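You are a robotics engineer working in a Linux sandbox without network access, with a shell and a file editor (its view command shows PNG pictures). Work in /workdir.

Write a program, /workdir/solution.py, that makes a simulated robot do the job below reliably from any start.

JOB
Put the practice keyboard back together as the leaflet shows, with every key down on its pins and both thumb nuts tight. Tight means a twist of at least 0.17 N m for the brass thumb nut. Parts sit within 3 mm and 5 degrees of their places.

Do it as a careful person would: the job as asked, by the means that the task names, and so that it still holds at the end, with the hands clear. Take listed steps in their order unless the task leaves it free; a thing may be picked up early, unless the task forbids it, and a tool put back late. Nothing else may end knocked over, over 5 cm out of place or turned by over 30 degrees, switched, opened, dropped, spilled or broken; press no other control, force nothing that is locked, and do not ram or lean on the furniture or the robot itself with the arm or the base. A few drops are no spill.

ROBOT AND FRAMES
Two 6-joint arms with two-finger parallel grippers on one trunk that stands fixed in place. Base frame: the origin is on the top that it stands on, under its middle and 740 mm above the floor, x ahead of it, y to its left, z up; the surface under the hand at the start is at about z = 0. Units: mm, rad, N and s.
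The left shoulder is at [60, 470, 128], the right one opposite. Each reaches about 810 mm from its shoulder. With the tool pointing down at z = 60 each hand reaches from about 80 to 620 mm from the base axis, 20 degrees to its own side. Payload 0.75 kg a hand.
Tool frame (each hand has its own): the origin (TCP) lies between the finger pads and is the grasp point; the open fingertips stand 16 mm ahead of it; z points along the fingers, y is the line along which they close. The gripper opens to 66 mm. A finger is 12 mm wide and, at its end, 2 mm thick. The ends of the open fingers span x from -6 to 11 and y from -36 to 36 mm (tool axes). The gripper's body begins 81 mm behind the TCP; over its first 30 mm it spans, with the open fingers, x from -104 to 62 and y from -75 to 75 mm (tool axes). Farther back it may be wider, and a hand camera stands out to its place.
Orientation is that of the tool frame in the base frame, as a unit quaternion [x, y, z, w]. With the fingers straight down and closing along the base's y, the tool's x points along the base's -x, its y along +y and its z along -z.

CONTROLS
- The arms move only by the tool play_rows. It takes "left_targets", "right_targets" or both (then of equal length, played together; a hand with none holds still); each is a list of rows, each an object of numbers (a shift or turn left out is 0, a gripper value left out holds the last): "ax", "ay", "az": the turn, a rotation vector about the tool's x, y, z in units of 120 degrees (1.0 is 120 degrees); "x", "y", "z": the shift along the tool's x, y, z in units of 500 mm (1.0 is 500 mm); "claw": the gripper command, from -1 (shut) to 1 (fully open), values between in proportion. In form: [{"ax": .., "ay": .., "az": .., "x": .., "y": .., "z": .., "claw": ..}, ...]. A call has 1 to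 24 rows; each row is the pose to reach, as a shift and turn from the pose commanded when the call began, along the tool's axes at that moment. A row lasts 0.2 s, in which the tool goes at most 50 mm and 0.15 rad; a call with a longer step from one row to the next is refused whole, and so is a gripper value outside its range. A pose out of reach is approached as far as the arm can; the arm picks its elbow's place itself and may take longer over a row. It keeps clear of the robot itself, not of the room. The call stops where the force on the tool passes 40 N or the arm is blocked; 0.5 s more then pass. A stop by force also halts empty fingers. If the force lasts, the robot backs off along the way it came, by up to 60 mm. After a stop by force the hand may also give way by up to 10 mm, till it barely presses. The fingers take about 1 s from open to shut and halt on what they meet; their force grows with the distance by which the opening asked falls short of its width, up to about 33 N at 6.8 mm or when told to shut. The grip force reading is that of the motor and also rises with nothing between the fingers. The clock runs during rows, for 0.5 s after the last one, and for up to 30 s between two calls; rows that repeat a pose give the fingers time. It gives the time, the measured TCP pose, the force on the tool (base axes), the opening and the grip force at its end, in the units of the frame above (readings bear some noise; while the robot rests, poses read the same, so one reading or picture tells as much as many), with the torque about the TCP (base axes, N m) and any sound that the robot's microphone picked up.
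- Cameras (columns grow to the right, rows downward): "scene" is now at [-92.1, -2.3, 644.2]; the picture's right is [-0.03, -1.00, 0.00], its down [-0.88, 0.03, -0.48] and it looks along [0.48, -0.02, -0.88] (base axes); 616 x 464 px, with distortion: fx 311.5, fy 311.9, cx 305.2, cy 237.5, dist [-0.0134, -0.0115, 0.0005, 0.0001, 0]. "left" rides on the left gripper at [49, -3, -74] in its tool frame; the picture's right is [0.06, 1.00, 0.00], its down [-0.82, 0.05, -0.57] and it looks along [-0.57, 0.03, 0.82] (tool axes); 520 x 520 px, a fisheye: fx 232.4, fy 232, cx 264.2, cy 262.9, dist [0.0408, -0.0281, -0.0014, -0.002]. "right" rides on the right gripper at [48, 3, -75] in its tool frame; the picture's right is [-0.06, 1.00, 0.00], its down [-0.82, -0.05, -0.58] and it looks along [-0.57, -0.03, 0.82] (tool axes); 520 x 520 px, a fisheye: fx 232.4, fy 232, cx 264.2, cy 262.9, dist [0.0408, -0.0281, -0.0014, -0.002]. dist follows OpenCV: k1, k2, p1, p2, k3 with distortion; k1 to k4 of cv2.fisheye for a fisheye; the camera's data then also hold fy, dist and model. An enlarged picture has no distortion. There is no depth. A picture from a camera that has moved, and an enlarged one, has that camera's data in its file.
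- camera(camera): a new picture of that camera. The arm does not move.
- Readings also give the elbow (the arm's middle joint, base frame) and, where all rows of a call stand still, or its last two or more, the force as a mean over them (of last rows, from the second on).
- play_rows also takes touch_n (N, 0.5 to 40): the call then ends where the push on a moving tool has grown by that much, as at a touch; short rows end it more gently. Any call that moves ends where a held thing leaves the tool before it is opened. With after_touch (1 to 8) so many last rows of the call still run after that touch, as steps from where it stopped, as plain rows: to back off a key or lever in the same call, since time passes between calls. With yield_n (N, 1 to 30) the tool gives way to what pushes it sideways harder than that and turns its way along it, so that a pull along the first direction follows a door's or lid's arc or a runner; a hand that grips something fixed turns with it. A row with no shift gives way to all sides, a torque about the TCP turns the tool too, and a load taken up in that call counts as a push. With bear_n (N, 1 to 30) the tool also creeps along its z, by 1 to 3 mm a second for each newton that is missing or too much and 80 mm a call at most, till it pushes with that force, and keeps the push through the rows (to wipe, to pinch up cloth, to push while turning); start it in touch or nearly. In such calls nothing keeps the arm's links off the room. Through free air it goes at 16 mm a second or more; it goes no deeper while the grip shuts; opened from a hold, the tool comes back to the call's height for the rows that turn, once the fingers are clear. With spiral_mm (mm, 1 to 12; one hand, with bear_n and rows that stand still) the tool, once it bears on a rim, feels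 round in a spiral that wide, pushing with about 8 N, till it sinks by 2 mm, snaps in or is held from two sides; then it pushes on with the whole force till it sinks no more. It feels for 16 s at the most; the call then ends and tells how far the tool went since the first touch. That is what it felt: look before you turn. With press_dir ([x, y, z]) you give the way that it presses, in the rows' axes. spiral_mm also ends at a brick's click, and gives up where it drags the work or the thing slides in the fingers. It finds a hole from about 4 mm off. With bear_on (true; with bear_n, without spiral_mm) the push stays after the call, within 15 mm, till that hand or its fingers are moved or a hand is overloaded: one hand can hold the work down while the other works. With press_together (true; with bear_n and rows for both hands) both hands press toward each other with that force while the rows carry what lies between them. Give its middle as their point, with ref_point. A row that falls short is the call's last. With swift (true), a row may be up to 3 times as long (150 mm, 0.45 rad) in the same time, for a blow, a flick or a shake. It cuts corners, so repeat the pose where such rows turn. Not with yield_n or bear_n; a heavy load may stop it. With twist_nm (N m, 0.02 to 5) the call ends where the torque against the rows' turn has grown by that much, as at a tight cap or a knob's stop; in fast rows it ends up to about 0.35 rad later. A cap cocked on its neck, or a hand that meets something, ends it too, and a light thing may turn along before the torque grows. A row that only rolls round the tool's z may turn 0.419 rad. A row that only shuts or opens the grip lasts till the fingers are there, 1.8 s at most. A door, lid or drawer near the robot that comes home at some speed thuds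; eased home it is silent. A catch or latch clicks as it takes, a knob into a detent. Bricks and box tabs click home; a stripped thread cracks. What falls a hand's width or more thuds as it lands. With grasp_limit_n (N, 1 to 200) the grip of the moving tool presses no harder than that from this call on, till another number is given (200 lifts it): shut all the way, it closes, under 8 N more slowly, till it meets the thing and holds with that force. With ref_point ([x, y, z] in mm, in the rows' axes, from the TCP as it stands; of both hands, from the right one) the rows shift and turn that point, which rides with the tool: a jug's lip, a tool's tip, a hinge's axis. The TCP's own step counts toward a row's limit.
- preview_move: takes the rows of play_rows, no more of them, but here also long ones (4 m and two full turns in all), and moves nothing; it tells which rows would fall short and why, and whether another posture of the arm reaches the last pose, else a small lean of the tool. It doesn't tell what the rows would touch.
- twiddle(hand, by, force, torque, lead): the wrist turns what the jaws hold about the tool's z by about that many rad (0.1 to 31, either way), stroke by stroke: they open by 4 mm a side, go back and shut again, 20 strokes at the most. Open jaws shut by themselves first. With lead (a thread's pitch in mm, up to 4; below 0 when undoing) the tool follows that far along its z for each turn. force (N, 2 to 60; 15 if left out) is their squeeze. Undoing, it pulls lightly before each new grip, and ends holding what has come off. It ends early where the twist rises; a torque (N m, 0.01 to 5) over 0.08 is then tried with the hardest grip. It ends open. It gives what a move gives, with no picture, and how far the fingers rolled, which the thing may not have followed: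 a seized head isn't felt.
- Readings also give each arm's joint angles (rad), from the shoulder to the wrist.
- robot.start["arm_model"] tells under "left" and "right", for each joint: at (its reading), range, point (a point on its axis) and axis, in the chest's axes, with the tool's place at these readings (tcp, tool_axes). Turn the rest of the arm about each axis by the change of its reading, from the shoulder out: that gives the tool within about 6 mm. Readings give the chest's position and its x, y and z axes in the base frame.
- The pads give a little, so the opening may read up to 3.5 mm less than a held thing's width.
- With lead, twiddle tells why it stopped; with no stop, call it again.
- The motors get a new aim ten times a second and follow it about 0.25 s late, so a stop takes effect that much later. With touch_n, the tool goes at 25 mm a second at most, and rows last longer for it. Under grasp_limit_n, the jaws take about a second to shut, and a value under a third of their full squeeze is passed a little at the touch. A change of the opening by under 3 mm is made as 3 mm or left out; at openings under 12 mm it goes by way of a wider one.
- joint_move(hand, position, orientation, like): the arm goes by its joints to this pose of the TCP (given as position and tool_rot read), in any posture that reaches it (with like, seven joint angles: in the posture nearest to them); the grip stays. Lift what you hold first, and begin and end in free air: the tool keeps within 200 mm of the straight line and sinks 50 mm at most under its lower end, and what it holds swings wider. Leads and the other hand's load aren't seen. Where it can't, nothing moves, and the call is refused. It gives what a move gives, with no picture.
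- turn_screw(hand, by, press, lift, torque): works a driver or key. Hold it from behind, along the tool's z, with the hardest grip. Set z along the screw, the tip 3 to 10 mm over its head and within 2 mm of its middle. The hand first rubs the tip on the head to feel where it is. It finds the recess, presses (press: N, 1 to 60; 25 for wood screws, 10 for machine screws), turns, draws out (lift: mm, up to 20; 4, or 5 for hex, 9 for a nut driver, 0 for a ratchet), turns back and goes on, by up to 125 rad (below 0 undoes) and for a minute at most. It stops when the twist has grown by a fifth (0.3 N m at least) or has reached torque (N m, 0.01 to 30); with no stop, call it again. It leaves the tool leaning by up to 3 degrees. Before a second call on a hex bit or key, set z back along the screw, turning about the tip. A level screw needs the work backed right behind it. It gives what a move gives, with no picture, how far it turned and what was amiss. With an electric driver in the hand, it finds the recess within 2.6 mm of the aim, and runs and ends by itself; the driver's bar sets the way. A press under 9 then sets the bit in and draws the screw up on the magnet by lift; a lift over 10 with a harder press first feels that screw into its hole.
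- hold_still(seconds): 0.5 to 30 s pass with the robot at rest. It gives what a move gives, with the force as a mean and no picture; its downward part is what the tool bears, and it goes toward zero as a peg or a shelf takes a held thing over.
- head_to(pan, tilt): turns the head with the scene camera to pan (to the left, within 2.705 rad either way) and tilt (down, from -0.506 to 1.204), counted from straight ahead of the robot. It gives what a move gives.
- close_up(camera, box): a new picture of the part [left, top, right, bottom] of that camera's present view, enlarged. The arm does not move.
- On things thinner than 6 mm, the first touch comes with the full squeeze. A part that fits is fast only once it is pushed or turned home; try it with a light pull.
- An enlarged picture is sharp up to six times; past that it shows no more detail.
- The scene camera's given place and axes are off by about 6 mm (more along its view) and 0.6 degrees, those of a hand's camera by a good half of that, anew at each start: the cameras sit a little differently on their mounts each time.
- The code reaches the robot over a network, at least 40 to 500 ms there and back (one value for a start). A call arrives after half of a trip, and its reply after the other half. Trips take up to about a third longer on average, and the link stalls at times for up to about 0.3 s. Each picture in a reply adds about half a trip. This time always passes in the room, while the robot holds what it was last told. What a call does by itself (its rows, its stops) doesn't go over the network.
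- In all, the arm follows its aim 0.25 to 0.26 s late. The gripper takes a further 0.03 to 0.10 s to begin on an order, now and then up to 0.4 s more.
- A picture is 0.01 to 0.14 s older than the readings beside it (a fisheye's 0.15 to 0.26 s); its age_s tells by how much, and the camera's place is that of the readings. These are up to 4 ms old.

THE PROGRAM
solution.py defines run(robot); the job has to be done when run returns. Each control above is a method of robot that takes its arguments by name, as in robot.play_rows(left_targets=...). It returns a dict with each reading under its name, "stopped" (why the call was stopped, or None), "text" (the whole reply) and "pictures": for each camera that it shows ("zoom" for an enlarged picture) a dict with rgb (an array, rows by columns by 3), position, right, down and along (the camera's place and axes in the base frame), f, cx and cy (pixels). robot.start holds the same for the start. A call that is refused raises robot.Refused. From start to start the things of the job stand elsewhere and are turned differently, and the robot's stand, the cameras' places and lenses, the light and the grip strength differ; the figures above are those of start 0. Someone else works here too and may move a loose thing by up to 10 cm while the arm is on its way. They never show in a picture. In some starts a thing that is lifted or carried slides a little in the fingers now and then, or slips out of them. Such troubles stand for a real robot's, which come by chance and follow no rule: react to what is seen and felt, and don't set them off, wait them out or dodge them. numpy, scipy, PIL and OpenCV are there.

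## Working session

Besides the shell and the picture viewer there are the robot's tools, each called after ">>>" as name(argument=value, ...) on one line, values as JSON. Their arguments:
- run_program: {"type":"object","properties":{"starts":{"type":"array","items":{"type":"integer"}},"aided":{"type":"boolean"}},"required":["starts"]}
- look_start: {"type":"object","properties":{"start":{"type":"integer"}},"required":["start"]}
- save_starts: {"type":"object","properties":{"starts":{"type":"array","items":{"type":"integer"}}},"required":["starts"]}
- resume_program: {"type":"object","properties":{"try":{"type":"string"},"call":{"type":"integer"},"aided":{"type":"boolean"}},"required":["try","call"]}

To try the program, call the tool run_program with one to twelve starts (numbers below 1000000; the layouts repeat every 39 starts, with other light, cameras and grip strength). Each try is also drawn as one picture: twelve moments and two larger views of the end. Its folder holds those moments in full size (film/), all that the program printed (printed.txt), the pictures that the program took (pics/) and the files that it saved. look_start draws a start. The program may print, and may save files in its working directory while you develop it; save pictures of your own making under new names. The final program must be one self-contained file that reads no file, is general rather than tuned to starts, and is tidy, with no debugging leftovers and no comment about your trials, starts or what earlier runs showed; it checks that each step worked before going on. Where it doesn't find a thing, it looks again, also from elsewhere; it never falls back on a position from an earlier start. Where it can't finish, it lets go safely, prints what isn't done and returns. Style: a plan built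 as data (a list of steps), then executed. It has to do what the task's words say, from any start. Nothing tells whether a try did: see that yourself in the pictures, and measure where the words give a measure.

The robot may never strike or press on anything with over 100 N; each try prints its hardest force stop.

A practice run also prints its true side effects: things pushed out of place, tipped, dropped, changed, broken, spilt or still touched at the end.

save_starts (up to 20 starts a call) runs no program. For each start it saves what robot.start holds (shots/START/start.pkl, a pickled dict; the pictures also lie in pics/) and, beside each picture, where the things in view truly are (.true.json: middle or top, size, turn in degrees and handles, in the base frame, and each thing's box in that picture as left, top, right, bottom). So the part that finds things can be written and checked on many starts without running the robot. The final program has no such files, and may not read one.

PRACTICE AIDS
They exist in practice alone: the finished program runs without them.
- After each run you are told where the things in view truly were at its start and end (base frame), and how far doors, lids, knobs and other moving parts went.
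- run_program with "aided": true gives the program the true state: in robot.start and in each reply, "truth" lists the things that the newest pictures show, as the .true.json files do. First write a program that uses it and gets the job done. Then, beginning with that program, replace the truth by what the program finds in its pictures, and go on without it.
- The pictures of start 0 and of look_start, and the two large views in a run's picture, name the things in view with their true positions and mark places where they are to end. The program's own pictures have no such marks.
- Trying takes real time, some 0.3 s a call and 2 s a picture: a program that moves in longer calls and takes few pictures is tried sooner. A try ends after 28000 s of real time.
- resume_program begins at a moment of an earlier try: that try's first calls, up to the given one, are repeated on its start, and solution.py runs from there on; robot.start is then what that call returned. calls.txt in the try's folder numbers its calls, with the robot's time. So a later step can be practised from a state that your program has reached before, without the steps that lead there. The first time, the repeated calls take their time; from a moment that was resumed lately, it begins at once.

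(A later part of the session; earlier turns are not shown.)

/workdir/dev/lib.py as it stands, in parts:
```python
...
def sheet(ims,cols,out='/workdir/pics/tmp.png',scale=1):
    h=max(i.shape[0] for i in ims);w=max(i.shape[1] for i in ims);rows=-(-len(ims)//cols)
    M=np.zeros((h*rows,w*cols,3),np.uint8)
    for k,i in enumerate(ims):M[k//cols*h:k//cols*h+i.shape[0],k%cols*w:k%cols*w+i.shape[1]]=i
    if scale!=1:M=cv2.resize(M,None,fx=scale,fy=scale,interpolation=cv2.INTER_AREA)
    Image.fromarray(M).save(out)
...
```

```bash
cd /workdir; cat src/i_route.py; cat dev/debug.py dev/seq.py dev/lib.py dev/off.py dev/drop.py
```

```text
# -------------------------------------------------------- grasps and routes

LEANS = (0, 15, -15, 30, -30)
SPARE_GAP, RELEASE_GAP, CLOTH_HEIGHT, HAND_OVER_COST = 18.0, 6.0, 60.0, 7.0

# The tool's pose in the part's frame, the part's width between the fingers, and how little the grasp is liked.
Grasp = namedtuple('Grasp', 'tool width cost')
# An arm takes the part with a grasp: from the other hand, which then holds it at the meeting pose, or from where it
# lies, with the tool tilted sideways by some degrees if something stands close beside it.
Leg = namedtuple('Leg', 'arm grasp meeting tilt', defaults=(None, 0))


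def nut_grasps():
    """Grasps across a nut's head: from above, and aslant for one that lies on its side."""
    for lean, yaw in product((0, 6, -6, 12, -12, 48, -48, 60, -60, 72, -72), range(0, 360, 30)):
        R = turn(Z, yaw) @ turn(Y, lean) @ DOWN
        yield Grasp(pose(NUT_HEAD - R @ (TIP - 4 * Z), R), NUT_WIDTH, abs(lean) / 20 + 2 * (lean < -20))


def bar_grasps(kind):
    """Grasps across a part from each of its long faces, with the camera to either end and the tool leaning or not."""
    skin = kind.shape.skin(1.5)
    for face, (rank, station), depth in product(ANY_FACE, enumerate(kind.stations), kind.depths):
        section = skin[np.abs(skin[:, 0] - station) < 6] @ face.T
        top, depth = section[:, 2].max(), min(depth, np.ptp(section[:, 2]) - 1.5)
        across = section[section[:, 2] > top - depth, 1]
        for yaw, lean in product((0, 180), LEANS):
            R = turn(Z, yaw) @ turn(Y, lean) @ DOWN
            point = np.array([station, (across.min() + across.max()) / 2, top - depth + 5.5 * abs(R[2, 0])])
            cost = 0.5 * rank + abs(lean) / 20 + 0.15 * (12 - depth)
            tool, width = pose(R=face.T) @ pose(point - R @ TIP, R), np.ptp(across)
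            if min(FINGERS[s].distance(apply(inv(tool), skin) - s * (width / 2 + 2.5) * Y).min() for s in (1, -1)) > 2:
                yield Grasp(tool, width, cost)


@cache
def grasps_of(kind):
    return sorted(nut_grasps() if kind.round else bar_grasps(kind), key=lambda grasp: grasp.cost)


def strain(arm, poses, least=1.0):
    """How little an arm likes these poses for their nearness to its limits; infinite if it can't keep them.

    least scales the margin that it has to keep from those limits.
    """
    total = 0.0
    for T in poses:
        q = arm.solve(T)
        if arm.chain.room(q) < 0.1 * least or q[2] - arm.chain.crook < 0.22 * least:
            return np.inf
        total = max(total, 12 * (0.55 - q[2] + arm.chain.crook), 8 * (0.25 - arm.chain.room(q)))
    return total


def taking_pose(part, leg):
    T = part.T @ leg.grasp.tool @ pose(TIP, turn(X, leg.tilt)) @ pose(-TIP)
    return shifted(T, 0.3 * leg.grasp.width * abs(np.radians(leg.tilt)) * Z)


def room_beside(points, bodies):
    """Clearance of these points, up to 5 mm, from all but the table and the mat."""
    return clearance(points[points[:, 2] > 5], [body for body in bodies if body[0] is not MAT], 5.0)


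def pick(bench, arm, part, grasp):
    """The cost of picking a part up with this grasp, and the leg that does it."""
    best = np.inf, None
    for tilt in (0, 7, -7):
        leg = Leg(arm, grasp, tilt=tilt)
        T, cost = taking_pose(part, leg), grasp.cost + 0.3 * abs(tilt)
        cost += 12 * abs((part.T @ grasp.tool)[2, 1])
        if T[2, 2] < -0.72 and cost < best[0]:
            cost += strain(arm, [T, backed(T, 65), shifted(T, 45 * Z)]) + 0.3 * max(0, CLOTH_HEIGHT - apply(T, PALM_SKIN)[:, 2].min())
            if cost < best[0]:
                skin, bodies = apply(T, gripper_skin(grasp.width + SPARE_GAP / 2)), bench.world(part)
                if clearance(skin, bodies, 1.0) > 0.3:
                    best = min(best, (cost + 0.8 * (5 - room_beside(skin, bodies)), leg), key=first)
    return best


def hover_height(place):
    """How far above its place a part is lined up: clear of what guides it, and of the keys."""
    return max(place.entry + 3, KEY_SEAT + KEY_HEIGHT + 4 - place.pose[2, 3])


def release_height(bench, part, tool, width):
    """How far above this pose the tool has to stay for its fingers to open."""
    skin, bodies = apply(tool, gripper_skin(width + RELEASE_GAP)), bench.world(part)
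    low, high = -0.4, 32.0
    while high - low > 0.6:
        height = 0.0 if low < 0 else (low + high) / 2
        low, high = (low, height) if clearance(skin + height * Z, bodies, 2.0) > 1.0 else (height, high)
    return high


def seating(bench, arm, part, grasp, place, drops):
    """The least cost of seating a part held so, and the pose in the frame that it then gets.

    drops remembers the release heights that were already worked out.
    """
    best = np.inf, None
    if len(part.kind.alike) == 1 and (grasp.tool[0, 3] > -15 or grasp.tool[0, 0] < 0):
        return best
    for seat in (place.pose @ alike for alike in part.kind.alike):
        tool = bench.frame @ seat @ grasp.tool
        if tool[2, 2] < (-0.2 if part.kind.round else -0.75) and abs(tool[2, 1]) < 0.2:
            cost = strain(arm, [tool, shifted(tool, (hover_height(place) + 10) * Z)], 0.6 if part.holder is arm else 1)
            if cost < best[0]:
                tag = tuple(np.rint(4 * tool + 0.123).ravel())
                if tag not in drops:
                    drops[tag] = release_height(bench, part, tool, grasp.width)
                best = min(best, (cost + 0.3 * drops[tag] if drops[tag] < place.entry - 2 else np.inf, seat), key=first)
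    return best


def meeting_pose(bench, part, giver, held, taken):
    """A pose of the part in which both hands can hold it with these grasps, or None."""
    tools = {giver: held.tool, giver.other: taken.tool}
    left, right = (tools[arm] for arm in bench.arms)
    up, across = -unit(left[:3, 2] + right[:3, 2]), apply(left, -200 * Z) - apply(right, -200 * Z)
    if np.linalg.norm(across) < 200 or left[:3, 2] @ right[:3, 2] < -0.3:
        return None
    skin, ease = gripper_skin(taken.width + SPARE_GAP), 3 * (part.holder is giver)
    for T in (taken.tool, backed(taken.tool, 30)):
        if min(shape.distance(apply(inv(B) @ T, skin)).min() for shape, B in gripper(held.tool, held.width + SPARE_GAP)) < 14 - ease:
            return None
    across = unit(across - up * (up @ across))
    level = pose(R=np.array([np.cross(across, up), across, up])) @ pose(-(left[:3, 3] + right[:3, 3]) / 2)
    for (x, z), yaw in product(((200, 130), (160, 130), (240, 140), (180, 180)), (0, 25, -25, 50, -50)):
        T = pose((x, 0, z), turn(Z, yaw)) @ level
        if all(strain(arm, [T @ tool, backed(T @ tool, 65)]) < 1 + ease / 2 for arm, tool in tools.items()):
            points = np.vstack([apply(T @ left, skin), apply(T @ right, skin), apply(T, part.kind.skin)])
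            if clearance(points, bench.world(part)) > 22 - ease:
                return T
    return None


def holding(part):
    return Grasp(inv(part.at), part.width, 0.0)


def route(bench, part, place):
    """The cheapest legs, with up to two hand-overs, after which a hand can seat the part; with their cost."""
    grasps, drops = grasps_of(part.kind), {}

    def cheapest(options):
        return sorted((option for option in options if option[0] < np.inf), key=first)

    def handed(one, two):
        meeting = None if one.arm is two.arm else meeting_pose(bench, part, one.arm, one.grasp, two.grasp)
        return None if meeting is None else two._replace(meeting=meeting)

    if part.holder:
        starts = [(0.0, Leg(part.holder, holding(part)))]
    else:
        starts = cheapest(pick(bench, arm, part, grasp) for arm, grasp in product(bench.arms, grasps))
    best = np.inf, []
    for cost, leg in starts:
        if cost < best[0]:
            best = min(best, (cost + seating(bench, leg.arm, part, leg.grasp, place, drops)[0], [leg]), key=first)
    if best[0] < HAND_OVER_COST + 4 or part.kind.round:
        return best
    ends = cheapest((grasp.cost + seating(bench, arm, part, grasp, place, drops)[0], Leg(arm, grasp))
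                    for arm, grasp in product(bench.arms, grasps))
    for cost, start, end in cheapest((a + b + HAND_OVER_COST, start, end) for (a, start), (b, end) in product(starts, ends)):
        if cost >= best[0]:
            return best
        if leg := handed(start, end):
            return cost, [start, leg]
    for grasp, arm in product(grasps, bench.arms):
        between = Leg(arm, grasp)
        out = next(((cost, start, leg) for cost, start in starts[:40] if (leg := handed(start, between))), None)
        back = out and next(((cost, leg) for cost, end in ends[:40] if (leg := handed(between, end))), None)
        if back:
            return min(best, (out[0] + grasp.cost + back[0] + 2 * HAND_OVER_COST, [*out[1:], back[1]]), key=first)
    return best




import pickle, time, os, traceback
np.set_printoptions(precision=2, suppress=True, linewidth=220)
_LOG = open('log.txt', 'w'); _T0 = time.time(); _N = [0]
def log(*a):
    print('%4.0f' % (time.time() - _T0), *a, file=_LOG); _LOG.flush()
def keep(name, view, world):
    _N[0] += 1
    shapes = {id(v): k for k, v in globals().items() if isinstance(v, Shape)}
    shapes.update({id(v): f'WHITE_KEYS[{i}]' for i, v in enumerate(WHITE_KEYS)}); shapes.update({id(v): f'FINGERS[{i}]' for i, v in FINGERS.items()})
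    d = {k: v for k, v in view.__dict__.items() if k not in ('log', 'rgb', 'grippers')}
    d['png'] = cv2.imencode('.png', view.rgb)[1]
    pickle.dump((d, [(shapes[id(s)], T) for s, T in world], [(shapes[id(s)], T) for s, T in view.grippers]), open('k%03d_%s.pkl' % (_N[0], name), 'wb'))
    log('    [k%03d]' % _N[0])

RESUME = None
ONLY = None
class Counted:
    def __init__(self, robot): self._r, self.n = robot, 0
    def __getattr__(self, name):
        f = getattr(self._r, name)
        if not callable(f) or name == 'Refused': return f
        def g(**k):
            self.n += 1
            return f(**k)
        return g
def _named():
    d = {k: v for k, v in globals().items() if isinstance(v, (Shape, Kind))}
    for n in ('WHITE_KEYS', 'KEYS', 'PLACES'): d.update({f'{n}[{i}]': v for i, v in enumerate(globals()[n])})
    return d
_AT = [0]
def skip(bench, step):
    i = [s is step for s in PLAN].index(True)
    return i < _AT[0] or (ONLY and i not in ONLY)
def dump(bench, step):
    i = [s is step for s in PLAN].index(True)
    names = {id(v): k for k, v in _named().items()}; names[id(bench.robot)] = 'robot'
    names.update({id(c): c.__name__ for c in (Bench, Arm, Part, Chain, View)})
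    class P(pickle.Pickler):
        def persistent_id(self, o): return names.get(id(o))
    for a in bench.arms: a.reply = {k: v for k, v in a.reply.items() if k.startswith(('left', 'right')) or k in ('t', 'stopped', 'text')}
    if bench.head is not None: bench.head.rgb = bench.head.log = None
    with open('state_%02d_call%d.pkl' % (i, bench.robot.n), 'wb') as f: P(f).dump(bench)
def load_state(path, robot):
    class U(pickle.Unpickler):
        def persistent_load(self, k): return robot if k == 'robot' else eval(k)
    return U(open(path, 'rb')).load()
def resumed(robot):
    import glob
    run, step, *call = RESUME
    fs = sorted(glob.glob('/workdir/runs/%s/state_%02d_call*.pkl' % (run, step)), key=lambda f: int(f.split('call')[-1][:-4]))
    f = next((f for f in fs if call and f.endswith('call%d.pkl' % call[0])), fs[0])
    _AT[0], robot.n = step, int(f.split('call')[-1][:-4])
    bench = load_state(f, robot)
    bench.__dict__.setdefault('gazes', list(GAZES))
    bench.arms[0].other, bench.arms[1].other = bench.arms[::-1]
    for p in bench.parts: p.__dict__.setdefault('doubted', False)
    if call and call[0] != robot.n:
        robot.n = call[0]
        for a in bench.arms:
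            a._read(robot.start); a.aim = a._command(a.q); a.lag_doubt += np.diag([0.006, 0]) ** 2
    return bench
exec(open('/workdir/dev/lib.py').read())
import re
def seqs(run,pat):
    """per attempt: (place name, [(k numbers, logged misses)...])"""
    out=[];on=False;ks=[]
    for l in open(f'/workdir/runs/{run}/log.txt'):
        w=l.split()
        if len(w)<2: continue
        if w[1]=='==':
            on=bool(re.search(pat,l)) and 'seating' in l;ks=[]
            if on: out.append((re.search('seating the (.*) t ',l)[1],[]))
        elif not on: continue
        elif w[1].startswith('[k'): ks.append(int(w[1][2:-1]))
        elif w[1]=='route' and ks: pre=ks[-1];ks=[];out[-1][1][:]=[([pre],None)]
        elif w[1]=='seen': out[-1][1].append((ks,np.array(l[l.index('[')+1:l.index(']')].split(),float)));ks=[]
        elif w[1]=='TROUBLE': on=False
    return [o for o in out if len(o[1])>1]
def toolof(v,T):
    return min((P for s,P in v.grippers if s is PALM),key=lambda P:np.linalg.norm(P[:3,3]-T[:3,3]))
def replay(run,name,looks,method,show=None):
    place=next(p for p in PLACES if p.name==name);at=None;res=[]
    for ks,old in looks:
        two=len(place.kind.alike)>1 and old is not None
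        vs=[kept(run,k) for k in (ks[-2:] if two else ks[-1:])];W=vs[0][1];views=[v for v,_ in vs]
        tool=toolof(views[0],W[0][1])
        if old is None or at is None:
            at=inv(tool)@W[0][1]
            if old is None: continue
        T,score=method(views,place.kind,tool,at,W[1:]);at=inv(tool)@T
        frame=next(P for s,P in W if s is FRAME);L=inv(frame)@T
        seat=min((place.pose@a for a in place.kind.alike),key=lambda S:apart(S,L)[1])
        res.append((old,misses(L,seat,place).ravel(),score,views,[(place.kind.shape,T)]+W[1:]))
    return res
def tight(roll):
    def method(views,kind,tool,at,rest):
        T=tool@at;r=best_fit(views,[(kind.shape,T)],rest,spread((2,0.7,1.5),(roll,2.5,0.6)),apply(tool,TIP-4*Z),0.55,3,tool[:3,:3])
        return r.motion@T,r.score
    return method
import glob,pickle,json,sys,time
for _f in sorted(glob.glob('/workdir/src/*.py')): exec(compile(open(_f).read(),_f,'exec'))
from PIL import Image
def log(*a):print(*a)
def keep(*a,**k):pass
np.set_printoptions(precision=2,suppress=True,linewidth=200)
def loadpic(path):
    path=path[:-4] if path.endswith('.png') else path
    c=json.load(open(path+'.json'));c['rgb']=np.array(Image.open(path+'.png').convert('RGB'));return c
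def overlay(view,world,bodies=None,scale=2,gain=1.0,colour=(0,255,255),box=None):
    im=np.clip(cv2.resize(view.rgb,None,fx=scale,fy=scale,interpolation=cv2.INTER_CUBIC).astype(float)*gain,0,255).astype(np.uint8)
    bodies=[i for i in range(len(world)) if world[i][0].owner is not None] if bodies is None else bodies
    if len(bodies):
        e=Edges(view,[world[i] for i in bodies]+[w for i,w in enumerate(world) if i not in bodies]+view.grippers,len(bodies),pitch=3,limit=6000)
        for p in e.pixels:
            u,v=np.rint((p+.5)*scale-.5).astype(int);im[v,u]=colour
            if scale>=3: im[v:v+2,u:u+2]=colour
    if box is not None: im=im[int(box[1]*scale):int(box[3]*scale),int(box[0]*scale):int(box[2]*scale)]
    return im
def sheet(ims,cols,out='/workdir/pics/tmp.png',scale=1):
    h=max(i.shape[0] for i in ims);w=max(i.shape[1] for i in ims);rows=-(-len(ims)//cols)
    M=np.zeros((h*rows,w*cols,3),np.uint8)
    for k,i in enumerate(ims):M[k//cols*h:k//cols*h+i.shape[0],k%cols*w:k%cols*w+i.shape[1]]=i
    if scale!=1:M=cv2.resize(M,None,fx=scale,fy=scale,interpolation=cv2.INTER_AREA)
    Image.fromarray(M).save(out)
MAT0=Shape([box((-161,161),(-428,428),(0,8),'mat','wood',sharp=0)])
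NAMES={'red-':0,'oran':1,'yell':2,'gree':3,'teal':4,'blue':5,'purp':6,'pink':7}
def truth_world(truth,y0):
    W=[(FRAME,pose((402.7,y0,0))),(MAT0,pose((331,y0,0)))]
    for t in truth:
        n=t['name'][:4]
        if t['tilt']>0: continue
        sh=WHITE_KEYS[NAMES[n]] if n in NAMES else {'blac':BLACK_KEY,'chee':CHEEK,'fron':SLAT}[n]
        R=turn(Z,t['yaw']+{'chee':90,'fron':0}.get(n,90))
        W.append((sh,pose(np.array(t['centre'])-R@sh.middle,R)))
        W[-1][1][2,3]=t['foot_top_z'][0]
    return W
def darkmask(view):
    g=cv2.GaussianBlur(view.rgb,(0,0),1.5).astype(float);d=((g.max(2)<62)&(g.max(2)-g.min(2)<22)).astype(np.uint8)
    d=cv2.morphologyEx(d,cv2.MORPH_OPEN,np.ones((3,3)))
    n,l=cv2.connectedComponents(d);m=l==l[505,260];m[:215]=0
    return cv2.dilate(m.astype(np.uint8),np.ones((11,11)))>0
def render(view,world,step=1):
    w,h=view.size;uv=np.stack(np.meshgrid(np.arange(0,w,step),np.arange(0,h,step)),-1)
    r=view.rays(uv.reshape(-1,2));c=np.concatenate([trace(world,view.T[:3,3],r[i:i+20000])[3] for i in range(0,len(r),20000)])
    return (np.exp(c)-14).reshape(uv.shape[0],uv.shape[1],3).clip(0,255).astype(np.uint8)
def refine(items,shape,sig_pose,sig_face=1.0,reach=3,cam=False):
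    """items: (views, world, body indices sharing one motion[, masks]); returns offsets of the faces of shape"""
    nf=len(shape.solids)*6;H=np.eye(nf)/sig_face**2;g=np.zeros(nf)
    for views,world,B in items:
        Js=[];Ks=[];os_=[];ws=[]
        for v in views:
            e=Edges(v,world+v.grippers,len(B),pitch=3,limit=3000)
            if not len(e):continue
            off,bel=e.match(reach);K=np.zeros((len(e),nf))
            for i in range(len(e)):
                sh,T=world[e.body[i]]
                if sh is not shape:continue
                s=e.sample[i];o=sh.owner[s];ed=sh.edge[s]
                sl=e.slope[i]@T[:3,:3]
                if ed<12:
                    ax=ed//4;sb,sc=divmod(ed%4,2);fa,fb=2*((ax+1)%3)+sb,2*((ax+2)%3)+sc
                    N=np.linalg.inv(np.array([sh.normals[o,fa],sh.normals[o,fb],sh.along[s]]))
                    K[i,6*o+fa]=sl@N[:,0];K[i,6*o+fb]=sl@N[:,1]
                else:
                    r=unit((apply(inv(T),e.points[i])-sh.centre[o])*[1,1,0]);K[i,6*o]=sl@r;K[i,6*o+1]=sl[0];K[i,6*o+2]=sl[1]
                    if ed<14:K[i,6*o+4+ed-12]=sl[2]*(2*(ed-12)-1)
            Js.append(e.jacobian(world[B[0]][1][:3,3]));Ks.append(K);os_.append(off);ws.append(bel/(1+(off/1.5)**2)/np.hypot(.45,.12/e.scale)**2/6)
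        if not Js:continue
        J,K,o,w=np.vstack(Js),np.vstack(Ks),np.concatenate(os_),np.concatenate(ws)
        A=np.linalg.inv(J.T@(J*w[:,None])+np.diag(sig_pose**-2.));C=K.T@(J*w[:,None])
        H+=K.T@(K*w[:,None])-C@A@C.T;g+=K.T@(w*o)-C@A@(J.T@(w*o))
    x=np.linalg.solve(H,g);sd=np.sqrt(np.diag(np.linalg.inv(H)))
    for i,s in enumerate(shape.solids):
        c=s.corners;lo,hi=c.reshape(8,3).min(0),c.reshape(8,3).max(0);d=x[6*i:6*i+6];u=sd[6*i:6*i+6]
        if s.round:print(i,s.top,'rod x %.2f y %.2f r %.2f z %.2f %.2f'%(shape.centre[i,0]+d[1],shape.centre[i,1]+d[2],shape.radius[i]+d[0],lo[2]-d[4],hi[2]+d[5]),'d',d[[1,2,0,4,5]],'sd',u[[1,2,0,4,5]])
        else:print(i,s.top,np.c_[lo-d[::2],hi+d[1::2]].ravel(),'d',d,'sd',u)
    return x
def mosaic0(tiles,f=900.):
    vs=[View(t) for t in tiles];span=np.array([[(-.5-v.c)/v.f,(v.size-.5-v.c)/v.f] for v in vs]).reshape(-1,2)
    c=-span.min(0)*f;size=tuple((np.ptp(span,axis=0)*f).astype(int));rgb=np.zeros((size[1],size[0],3),np.uint8)
    for v in vs:
        M=np.c_[np.diag(f/v.f),c-v.c*f/v.f]
        cv2.warpAffine(v.rgb,M,size,rgb,cv2.INTER_LINEAR,cv2.BORDER_TRANSPARENT)
    return View(dict(tiles[0],rgb=rgb,f=f,cx=c[0],cy=c[1]))
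Y0={0:-70,32:-70,1:80,25:80,28:80,36:80,4:30,11:30,17:30,22:30,30:30,38:30}
def kept(run,n):
    f=glob.glob(f'/workdir/runs/{run}/k{n:03d}_*.pkl')[0];d,W,G=pickle.load(open(f,'rb'));rgb=cv2.imdecode(d.pop('png'),1)
    v=View(dict(right=X,down=Y,along=Z,position=X,f=1,cx=0,cy=0,rgb=rgb));v.__dict__.update(d)
    v.grippers=[(eval(s),T) for s,T in G];return v,[(eval(s),T) for s,T in W]
exec(open('/workdir/dev/lib.py').read())
import types,traceback
_src=open('/workdir/dev/debug.py').read()
exec(_src[_src.index('def _named'):_src.index('_AT = [0]')]); exec(_src[_src.index('def load_state'):_src.index('def resumed')])
def state(run,n):
    b=load_state(glob.glob('/workdir/runs/%s/state_%02d_call*.pkl'%(run,n))[0],types.SimpleNamespace(n=0))
    for p in b.parts: p.__dict__.setdefault('doubted',False)
    b.arms[0].other,b.arms[1].other=b.arms[::-1]
    return b
import random
DROP_P = 0.4
_rng = random.Random(int(time.time() * 1000) % 100000 + os.getpid())
_FUSE = {}
_put, _play = Part.put, Arm.play
def _put2(self, T, holder=None, place=None):
    if holder is not None and self.holder is None and self.losses < 2 and _rng.random() < (DROP_P if len(self.kind.alike) == 1 else 0.65):
        _FUSE[self] = _rng.choice((_rng.uniform(25, 130), _rng.uniform(25, 260)))
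    _put(self, T, holder, place)
def _play2(self, aims):
    for part in [p for p in _FUSE if p.holder is self]:
        at, done = self.aim, []
        for a in aims:
            for b in np.linspace(at, a, 13)[1:]:
                _FUSE[part] -= apart(self.chain.pose(at), self.chain.pose(b))[0]; at = b
                if _FUSE[part] < 0:
                    del _FUSE[part]
                    _play(self, done + [b])
                    log('DROP', part.kind.name, part.middle.round(), 'in frame', apply(inv(part.bench.frame), part.middle).round())
                    self.grip(self.gap + 12); self.grip(0)
                    raise Trouble('dropped in practice')
            done.append(a)
    _play(self, aims)
Part.put, Arm.play = _put2, _play2
```

```bash
cd /workdir; cat src/f_find.py; cat /tmp/sub.py; cat sl seatstat lg tr; ls runs | tail -20; cat /tmp/t.py
```

```text
# ------------------------------------------------------------ finding parts

WORK_AREA = ((-20, 660), (-620, 620))
TONES = np.array([[1 / 3, 1, 0], [1 / 3, -1, 1], [1 / 3, 0, -1]])
ANY_FACE = [turn(X, angle) for angle in (0, 90, -90, 180)]
SURE = 0.55

# A way in which a part may lie: how it is turned about its length, whether on top of other parts, and how likely that is.
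Lie = namedtuple('Lie', 'rest on_top odds')
UPRIGHT = [Lie(np.eye(3), False, 1.0)]
FLAT = UPRIGHT + [Lie(face, False, 0.9) for face in ANY_FACE[1:]]
FALLEN = (FLAT + [Lie(face, True, 0.85) for face in ANY_FACE]
          + [Lie(turn(X, angle) @ face, False, 0.8) for face in ANY_FACE for angle in (28, -28)])


def mosaic(pictures, f=900.0):
    """One view from several enlarged pictures of a camera at rest."""
    tiles = [View(picture) for picture in pictures]
    span = np.vstack([(np.array([0 * t.size, t.size]) - 0.5 - t.c) / t.f for t in tiles])
    c, size = -span.min(0) * f, (np.ptp(span, axis=0) * f).astype(int)
    rgb = np.zeros((size[1], size[0], 3), np.uint8)
    for t in tiles:
        cv2.warpAffine(t.rgb, np.c_[np.diag(f / t.f), c - t.c * f / t.f], tuple(size), rgb, cv2.INTER_LINEAR,
                       cv2.BORDER_TRANSPARENT)
    return View(dict(pictures[0], rgb=rgb, f=f, cx=c[0], cy=c[1]))


def likeness(tones, wanted, slack=1.0):
    """From 0 to 1: how well brightness and hue, as TONES gives them, match."""
    miss = np.square(tones - wanted)
    hue = 0.07 + 0.1 * np.hypot(wanted[..., 1], wanted[..., 2])
    return np.exp(-0.5 * (miss[..., 0] / 0.09 + (miss[..., 1] + miss[..., 2]) / hue ** 2) / slack ** 2)


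def paint_tones(names, light=1.0):
    return (np.log(np.array([PAINT[name] for name in names]) * np.reshape(light, (-1, 1)) + 14) @ TONES).astype(np.float32)


def ground_under(points, world):
    """Height of the highest body, or of the table, at each point's place."""
    eye = np.r_[points[:, :2].mean(0), 1e6]
    rays = unit(points * [1, 1, 0] - eye)
    depth = np.min([np.full(len(points), np.inf)] + [shape.hit(apply(inv(T), eye), rays @ T[:3, :3])[0] for shape, T in world], 0)
    return np.where(np.isfinite(depth), eye[2] + depth * rays[:, 2], 0)


def resting(kind, T, supports):
    """The pose in which a part comes to rest when it is let down from T onto these bodies."""
    for _ in range(2):
        points, weight = apply(T, kind.skin), apply(T, kind.shape.middle * [0, 0, 1])
        arms = np.c_[np.ones(len(points)), points[:, :2] - weight[:2]]
        need = ground_under(points, supports) - points[:, 2]
        low = need > need.max() - 40
        lift, along_x, along_y = linprog([1, 0, 0], -arms[low], -need[low], bounds=[(None, None), (-0.3, 0.3), (-0.3, 0.3)]).x
        T = nudged(T, np.array([0, 0, lift, along_y, -along_x, 0]), weight)
    return T


class Finder:
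    """Searches one view for parts, among what the known world doesn't explain."""

    def __init__(self, view, world):
        self.view, self.world, self.eye = view, list(world), view.T[:3, 3]
        self.mat = [body for body in world if body[0] is MAT]
        self.cell = max(1, int(view.f[0] / 400))
        self.pixels = np.stack(np.meshgrid(*(np.arange(0, n, self.cell) for n in view.size)), -1)
        self.tones = (view.log[::self.cell, ::self.cell] @ TONES).astype(np.float32)
        self.depth, self.expected = np.zeros(self.pixels.shape[:2]), np.zeros_like(self.tones)
        body = self._expect(np.s_[:, :])
        self.behind_hands = cv2.dilate((body >= len(world)).astype(np.uint8), np.ones((33, 33))) > 0
        self.plain = np.zeros(body.shape, np.float32)
        if self.mat:
            width = int(45 * view.f[0] / self.cell / self.eye[2]) * 2 + 1
            around = cv2.medianBlur(np.ascontiguousarray(view.rgb[::self.cell, ::self.cell]), min(width, 151))
            self.plain = likeness(self.tones, (np.log(around + 14.0) @ TONES).astype(np.float32), 0.8)
        on_mat = np.isin(body, [i for i, (shape, _) in enumerate(world) if shape is MAT])
        if on_mat.sum() > 500:
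            self.tones -= np.median(self.tones[on_mat], 0) - paint_tones(['mat'])
        else:
            middle = np.all(np.abs(view.on_level(self.pixels, 0)[..., :2] - [310, 0]) < [200, 400], -1)
            self.tones -= np.median(self.tones[middle], 0) - paint_tones(['mat', 'mat', 'table']).mean(0)
        self.taken = (body >= 0) & ~on_mat
        self._explain()

    def _expect(self, window):
        size = self.depth[window].shape
        rays = np.array_split(self.view.rays(self.pixels[window].reshape(-1, 2)), size[0] * size[1] // 20000 + 1)
        depth, body, _, colour = map(np.concatenate, zip(*(trace(self.world + self.view.grippers, self.eye, part) for part in rays)))
        self.depth[window], self.expected[window] = depth.reshape(size), (colour @ TONES).reshape(*size, 3)
        return body.reshape(size)

    def _explain(self):
        taken = cv2.dilate(self.taken.astype(np.uint8), np.ones((3, 3))) > 0
        self.familiar = np.maximum(likeness(self.tones, self.expected, 2.0), taken)
        self.explained = np.maximum(self.plain, np.where(taken, 0.3 + 0.7 * likeness(self.tones, self.expected, 2.0),
                                                         likeness(self.tones, self.expected, 0.8)))

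    def learn(self, shape, T):
        """Adds a body to what is known."""
        self.world.append((shape, T))
        cells = np.maximum(self.view.project(apply(T, shape.corners)) // self.cell, 0).astype(int)
        window = np.s_[max(cells[:, 1].min() - 4, 0):cells[:, 1].max() + 5, max(cells[:, 0].min() - 4, 0):cells[:, 0].max() + 5]
        if self.depth[window].size:
            self.taken[window] |= self._expect(window) == len(self.world) - 1
            self._explain()

    def _cells(self, points):
        pixels = self.view.project(points)
        cells = np.clip(np.rint(pixels / self.cell).astype(int), 0, np.array(self.depth.shape[::-1]) - 1)
        cells = cells[..., 1], cells[..., 0]
        return cells, self.view.shows(pixels) & ~self.behind_hands[cells]

    def _odds(self, spots, near):
        """How likely a part is to lie at these spots: on the mat, or near the place where it was last."""
        odds = np.ones(len(spots))
        for shape, T in self.mat:
            odds /= 1 + (np.maximum(np.abs(apply(inv(T), spots)) - shape.bounds[1], 0)[:, :2].max(1) / 150) ** 2
        if near is None:
            return odds
        return np.maximum(0.5 * odds, 1 / (1 + (np.linalg.norm((spots - near)[:, :2], axis=1) / 150) ** 2))

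    def _evidence(self, points, normals, paints):
        """For patches of some guesses: their likeness, how much they speak for a new part, and whether they are in view."""
        cells, shown = self._cells(points)
        sight = self.eye - points
        distance = np.linalg.norm(sight, axis=-1)
        shown &= (np.sum(sight * normals, -1) > 0.2 * distance) & (self.depth[cells] > distance - 8)
        up = normals[..., 2] > 0.7
        wanted = np.where(up[..., None], paint_tones(paints), paint_tones(paints, SIDE_SHADE))
        like, old = likeness(self.tones[cells], wanted, np.where(up & (paints != 'brass'), 1.15, 1.9)), self.explained[cells]
        return like, (0.1 + 0.9 * like) * (1 - old) - old * (1 - like), shown

    def guesses(self, kind, rest, supports, count, near):
        """The likeliest poses for a part of this kind that lies with one of its faces on the supports."""
        points, normals, paints = kind.patches
        outward = RANDOM.permutation(np.flatnonzero(normals @ rest[2] > -0.7))[:300]
        points = (points - kind.shape.middle) @ rest.T
        height = kind.shape.middle @ rest[2] - (kind.shape.corners @ rest[2]).min()
        pitch = 8 if kind is KEY_FRAME else 3
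        grid = np.stack(np.meshgrid(*(np.arange(lo, hi, pitch) for lo, hi in WORK_AREA), 0.0), -1)
        spots = grid.reshape(-1, 3)
        spots[:, 2] = cv2.dilate(ground_under(spots, supports).reshape(grid.shape[:2]), np.ones((5, 5))).ravel() + height
        odd = np.max([likeness(self.tones, tone, 1.9) for light in (1, SIDE_SHADE) for tone in paint_tones(kind.paints, light)], 0)
        odd = cv2.morphologyEx((odd * (1 - self.explained) > 0.35).astype(np.uint8), cv2.MORPH_OPEN, np.ones((2, 2)))
        cells, shown = self._cells(spots)
        spots = spots[shown & (cv2.dilate(odd, np.ones((11, 11)))[cells] > 0)].astype(np.float32)
        odds = self._odds(spots, near)
        turns = np.array([turn(Z, a) for a in np.arange(0, 360, kind.turn_step)], np.float32)
        spot, which = (a.ravel() for a in np.indices((len(spots), len(turns))))
        for used, kept in ((12, 60000), (40, 6000), (300, 6000)):
            chosen = outward[:used]
            offsets, facing = (np.einsum('tij,nj->tni', turns, a) for a in (points[chosen], normals[chosen] @ rest.T))
            merit = np.zeros(len(spot))
            for part in np.array_split(np.arange(len(spot)), len(spot) * used // 200000 + 1):
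                _, news, shown = self._evidence(spots[spot[part], None] + offsets[which[part]], facing[which[part]], paints[chosen])
                merit[part] = odds[spot[part]] * np.sum(news * shown, 1) / (shown.sum(1) + 0.1 * len(chosen))
            best = np.argsort(-merit)[:kept]
            spot, which, merit = spot[best], which[best], merit[best]
        found = []
        while len(spot) and len(found) < count and merit[0] > 0.03:
            R = turns[which[0]].astype(float) @ rest
            found.append(pose(spots[spot[0]] - R @ kind.shape.middle, R))
            close = np.linalg.norm(spots[spot] - spots[spot[0]], axis=1) < 14
            close &= turns[which, :, 0] @ turns[which[0], :, 0] > (-2 if kind.round and abs(rest[2, 2]) > 0.5 else 0.9)
            spot, which, merit = spot[~close], which[~close], merit[~close]
        return found

    def settle(self, kind, T, supports):
        """Lets a guess down onto the supports along its line of sight; gives the pose and how far off that may be."""
        if kind is KEY_FRAME:
            return T, spread((6, 6, 5), (0.6, 0.6, 3))
        if np.abs(T[2, :3]).max() < 0.99:
            return T, spread(3, (5, 5, 2.5))
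        middle, T = apply(T, kind.shape.middle), resting(kind, T, supports)
        rise = apply(T, kind.shape.middle)[2] - middle[2]
        T = resting(kind, shifted(T, (self.eye - middle) * [1, 1, 0] * rise / (self.eye - middle)[2]), supports)
        return T, spread((3, 3, 2), (2, 2, 12 if kind.round else 2.5))

    def judge(self, kind, T, doubt):
        """Fits a guess to the edges; gives the pose and a merit that counts edges, colours and surroundings."""
        result = fit([self.view], [(kind.shape, T)], self.world, doubt, apply(T, kind.shape.middle), searches=2, limit=400)
        T = result.motion @ T
        points, normals, paints = kind.patches
        like, news, shown = self._evidence(apply(T, points), normals @ T[:3, :3].T, paints)
        if result.count < 12 or shown.sum() < 0.12 * len(shown) or not self._dot_agrees(kind, T):
            return T, 0.0
        self.debug = (result.score, result.count, like[shown].mean(), news[shown].mean(), self._stands_out(kind, T))  # dbg
        return T, result.score * np.sqrt(like[shown].mean() * self._stands_out(kind, T)) * np.clip(news[shown].mean() / 0.1, 0, 1)

    def _stands_out(self, kind, T):
        """How much of the picture just around a part shows the table, the mat or known bodies."""
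        if not self.mat:
            return 1.0
        outline = np.zeros(self.depth.shape, np.uint8)
        cv2.fillConvexPoly(outline, cv2.convexHull(np.rint(self.view.project(apply(T, kind.skin)) / self.cell).astype(np.int32)), 1)
        ring = cv2.dilate(outline, np.ones((13, 13))) > cv2.dilate(outline, np.ones((5, 5)))
        return self.familiar[ring].mean() if ring.any() else 0.0

    def _dot_agrees(self, kind, T):
        dots = [solid for solid in kind.shape.solids if solid.top in DOTS]
        if not dots or unit(self.eye - T[:3, 3]) @ T[:3, 2] < 0.3:
            return True
        ring = dots[0].corners.mean((0, 1, 2)) + [r * turn(Z, a)[0] for r in (3, 5, 6.5) for a in range(0, 360, 20)]
        hue = unit(self.tones[self._cells(apply(T, ring))[0]].mean(0)[1:] - paint_tones(['ivory'])[0, 1:])
        agreement = unit(paint_tones(DOTS)[:, 1:] - paint_tones(['ivory'])[0, 1:]) @ hue
        return agreement[DOTS.index(dots[0].top)] > agreement.max() - 0.03

    def find(self, kind, lies, tries, near=None):
        """The likeliest pose of one more part of this kind that lies in one of these ways, and its merit."""
        best, solid = (None, 0.0), [body for body in self.world if body[0].owner is not None]
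        for lie in lies:
            supports = solid if lie.on_top else self.mat
            for guess in self.guesses(kind, lie.rest, supports, tries, near):
                T, merit = self.judge(kind, *self.settle(kind, guess, supports))
                best = max(best, (T, merit * lie.odds), key=itemgetter(1))
                if best[1] > SURE:
                    return best
        return best


def sub(path, old, new):
    path='/workdir/src/'+path if '/' not in path else path
    s=open(path).read()
    assert s.count(old)==1, (s.count(old), path, old)
    open(path,'w').write(s.replace(old,new))
def between(path, a, b, new):
    path='/workdir/src/'+path
    s=open(path).read();i=s.index(a);j=s.index(b,i) if b else len(s)
    open(path,'w').write(s[:i]+new+s[j:])
#!/bin/bash
# sl run pattern: compact seating log of steps matching the pattern
python - "$@" <<'P'
import sys,re
run,pat=sys.argv[1:3]
on=False;out=''
for l in open(f'/workdir/runs/{run}/log.txt'):
    w=l.split()
    if len(w)<2: continue
    if w[1]=='==': on=bool(re.search(pat,l))
    if not on: continue
    t=re.sub(r'\s+',' ',l.strip()).replace('[ ','[').replace(' ]',']')
    r=lambda s:re.sub(r'(\.\d)\d+',r'\1',s)
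    if w[1]=='==': out+='\n'+t+'\n  '
    elif w[1]=='TROUBLE': out+='\n  '+t[:130]
    elif w[1] in('seen','SEATED'): out+='\n  '+w[0]+' '+r(t[len(w[0])+1:])+' '
    elif w[1]=='at': 
        v=[float(x) for x in t[t.index('[')+1:-1].split()]
        out+=' h'+'/'.join('%.0f'%x for x in v[2::3])
    elif w[1]=='route': out+=t[t.index('route'):].replace('array','')+' '
    elif w[1].startswith('[k'): out+=w[1]
    elif w[1] in('STOP','ASTRAY'): out+=' '+t[:90]
print(out)
P
#!/bin/bash
python - "$@" <<'P'
import sys,re,glob,collections
R=collections.defaultdict(list);S=collections.defaultdict(list);T=collections.Counter();Q=collections.defaultdict(list)
for pat in sys.argv[1:]:
  for f in sorted(glob.glob(f'/workdir/runs/{pat}*/log.txt')):
    kind=None;rocks=0;state=0
    for l in open(f):
        w=l.split()
        if len(w)<2: continue
        if w[1]=='==':
            m=re.search('white|black|cheek|slat|rail|nut',l);kind=m and m[0];rocks=0;state=0
        elif w[1]=='TROUBLE': T[re.sub(r'white key \w+( C)?','white key',l[l.index('Trouble') if 'Trouble' in l else 0:].strip())[:90]]+=1
        elif w[1]=='at' and kind:
            h=float(w[2]);e={'white':37.7,'black':37.7,'cheek':28.7,'slat':16.2,'rail':24.5,'nut':6.7}[kind]
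            if state==0 and abs(h-(e-4.5))<0.06: state=1
            elif state==1 and e-3.2<h<e-1.4: rocks+=1
            elif state==1 and h<e-3: state=2;R[kind].append(rocks)
        elif w[1]=='SEATED':
            S[kind].append(float(re.search(r' (\d\.\d\d) \[',l)[1]))
            v=[float(x) for x in l[l.index('[')+1:l.index(']')].split()];Q[kind].append(max(v[2::3]))
for k in S:
    print(k,'rocks',sorted(collections.Counter(R[k]).items()),'scores',sorted(S[k])[:8],'median',sorted(S[k])[len(S[k])//2],'z',sorted(Q[k])[-4:])
for k,v in T.most_common(): print(v,k)
P
#!/bin/bash
# lg run [grep -v pattern]: compact log
cut -c1-${W:-170} /workdir/runs/$1/log.txt | grep -v "${2:-glide\|travel\|  frame \|grip }" | sed 's/^ *//;s/  */ /g' | awk '/^[0-9]+ \[k[0-9]+\]/{printf " %s",$2;next}{printf "\n%s",$0}'; echo
#!/bin/bash
# tr run from to : compact log between two times, without recover's sights
awk -v a=$2 -v b=$3 '$1+0>=a && $1+0<=b' /workdir/runs/$1/log.txt | cut -c1-${W:-150} | grep -v "${4:-glide\|  frame }" | sed 's/^ *//;s/  */ /g' | awk '/^[0-9]+ \[k[0-9]+\]/{if(!skip)printf " %s",$2;next}{t=($2=="sight"&&last=="sight")?t+1:0;last=$2;skip=(t>2&&$(NF-7)+0>0.5); if(!skip)printf "\n%s",$0}'; echo
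028_start1
028_start17
028_start35
029_start39
029_start40
029_start56
029_start74
030_start41
030_start43
030_start78
030_start79
031_start43
032_start124
032_start126
032_start128
032_start131
032_start135
032_start141
032_start149
032_start153
exec(open('/workdir/dev/seq.py').read())
import matplotlib; matplotlib.use('Agg'); import matplotlib.pyplot as plt
runs=sys.argv[1].split(',');rows=[]
def scan(views,kind,T,rest,S):
    out=[]
    for v in views:
        e=Edges(v,[(kind.shape,T)]+rest+v.grippers,1,pitch=1.5,limit=5000)
        k=e.slope@T[:3,0];ok=np.abs(k)>0.6*np.linalg.norm(e.slope,axis=1)*(0.5 if v.model else 1)
        sup=e.support(e.profiles(60));idx=np.clip(np.rint(k[:,None]*S)+60,0,120).astype(int)
        out.append((np.take_along_axis(sup,idx,1)*e.sharp[:,None])[ok].sum(0))
    return out
S=np.arange(-16,16.1,0.25)
for r in runs:
    run='032_start'+r
    for name,looks in seqs(run,sys.argv[2]):
        place=next(p for p in PLACES if p.name==name)
        R=replay(run,name,looks,tight(0.8))
        rows.append([(r,old,m,scan(views,place.kind,W[0][1],W[1:],S),np.sign(W[0][1][1,0])) for old,m,sc,views,W in R[:3]])
fig,ax=plt.subplots(len(rows),3,figsize=(13,1.25*len(rows)))
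for i,row in enumerate(rows):
    for j,(r,old,m,c,sg) in enumerate(row):
        for cc in c: ax[i,j].plot(m[1]+sg*S,cc,lw=.8)
        ax[i,j].axvline(old[1],c='k',lw=.5);ax[i,j].axvline(m[1],c='r',lw=.5);ax[i,j].set_title(f'{r} h{m[2]:.0f}',fontsize=7,pad=1);ax[i,j].tick_params(labelsize=6)
plt.tight_layout(pad=.3);plt.savefig('pics/tmp.png',dpi=90)
```

```bash
cd /workdir; python - <<'P'
s=open('/tmp/t.py').read()
s=s.replace("import matplotlib; matplotlib.use('Agg'); import matplotlib.pyplot as plt\n","")
s=s[:s.index('fig,ax=')]+'''
ims=[]
for row in rows:
    for j in range(3):
        im=np.full((110,420,3),255,np.uint8)
        if j<len(row):
            r,old,m,c,sg=row[j]
            px=lambda y:int(210+y*12)
            top=max(1e-6,max(cc.max() for cc in c))
            for t in range(-16,17,2): cv2.line(im,(px(t),100),(px(t),110 if t%10 else 92),(0,0,0))
            for cc,col in zip(c,((0,0,255),(0,160,0))):
                cv2.polylines(im,[np.array([(px(m[1]+sg*s),int(100-85*v/top)) for s,v in zip(S,cc)])],False,col)
            cv2.line(im,(px(old[1]),10),(px(old[1]),100),(0,0,0));cv2.line(im,(px(m[1]),10),(px(m[1]),100),(255,0,0))
            cv2.putText(im,f'{r[9:]} h{m[2]:.0f} top {top:.0f}',(2,12),0,0.4,(0,0,0))
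        ims.append(im)
sheet(ims,3)
'''
open('/tmp/t.py','w').write(s)
P
time python /tmp/t.py 124,126,128,131,135,141,149,153 slat
```

```text
real	0m9.090s
user	0m15.312s
sys	0m0.268s
```

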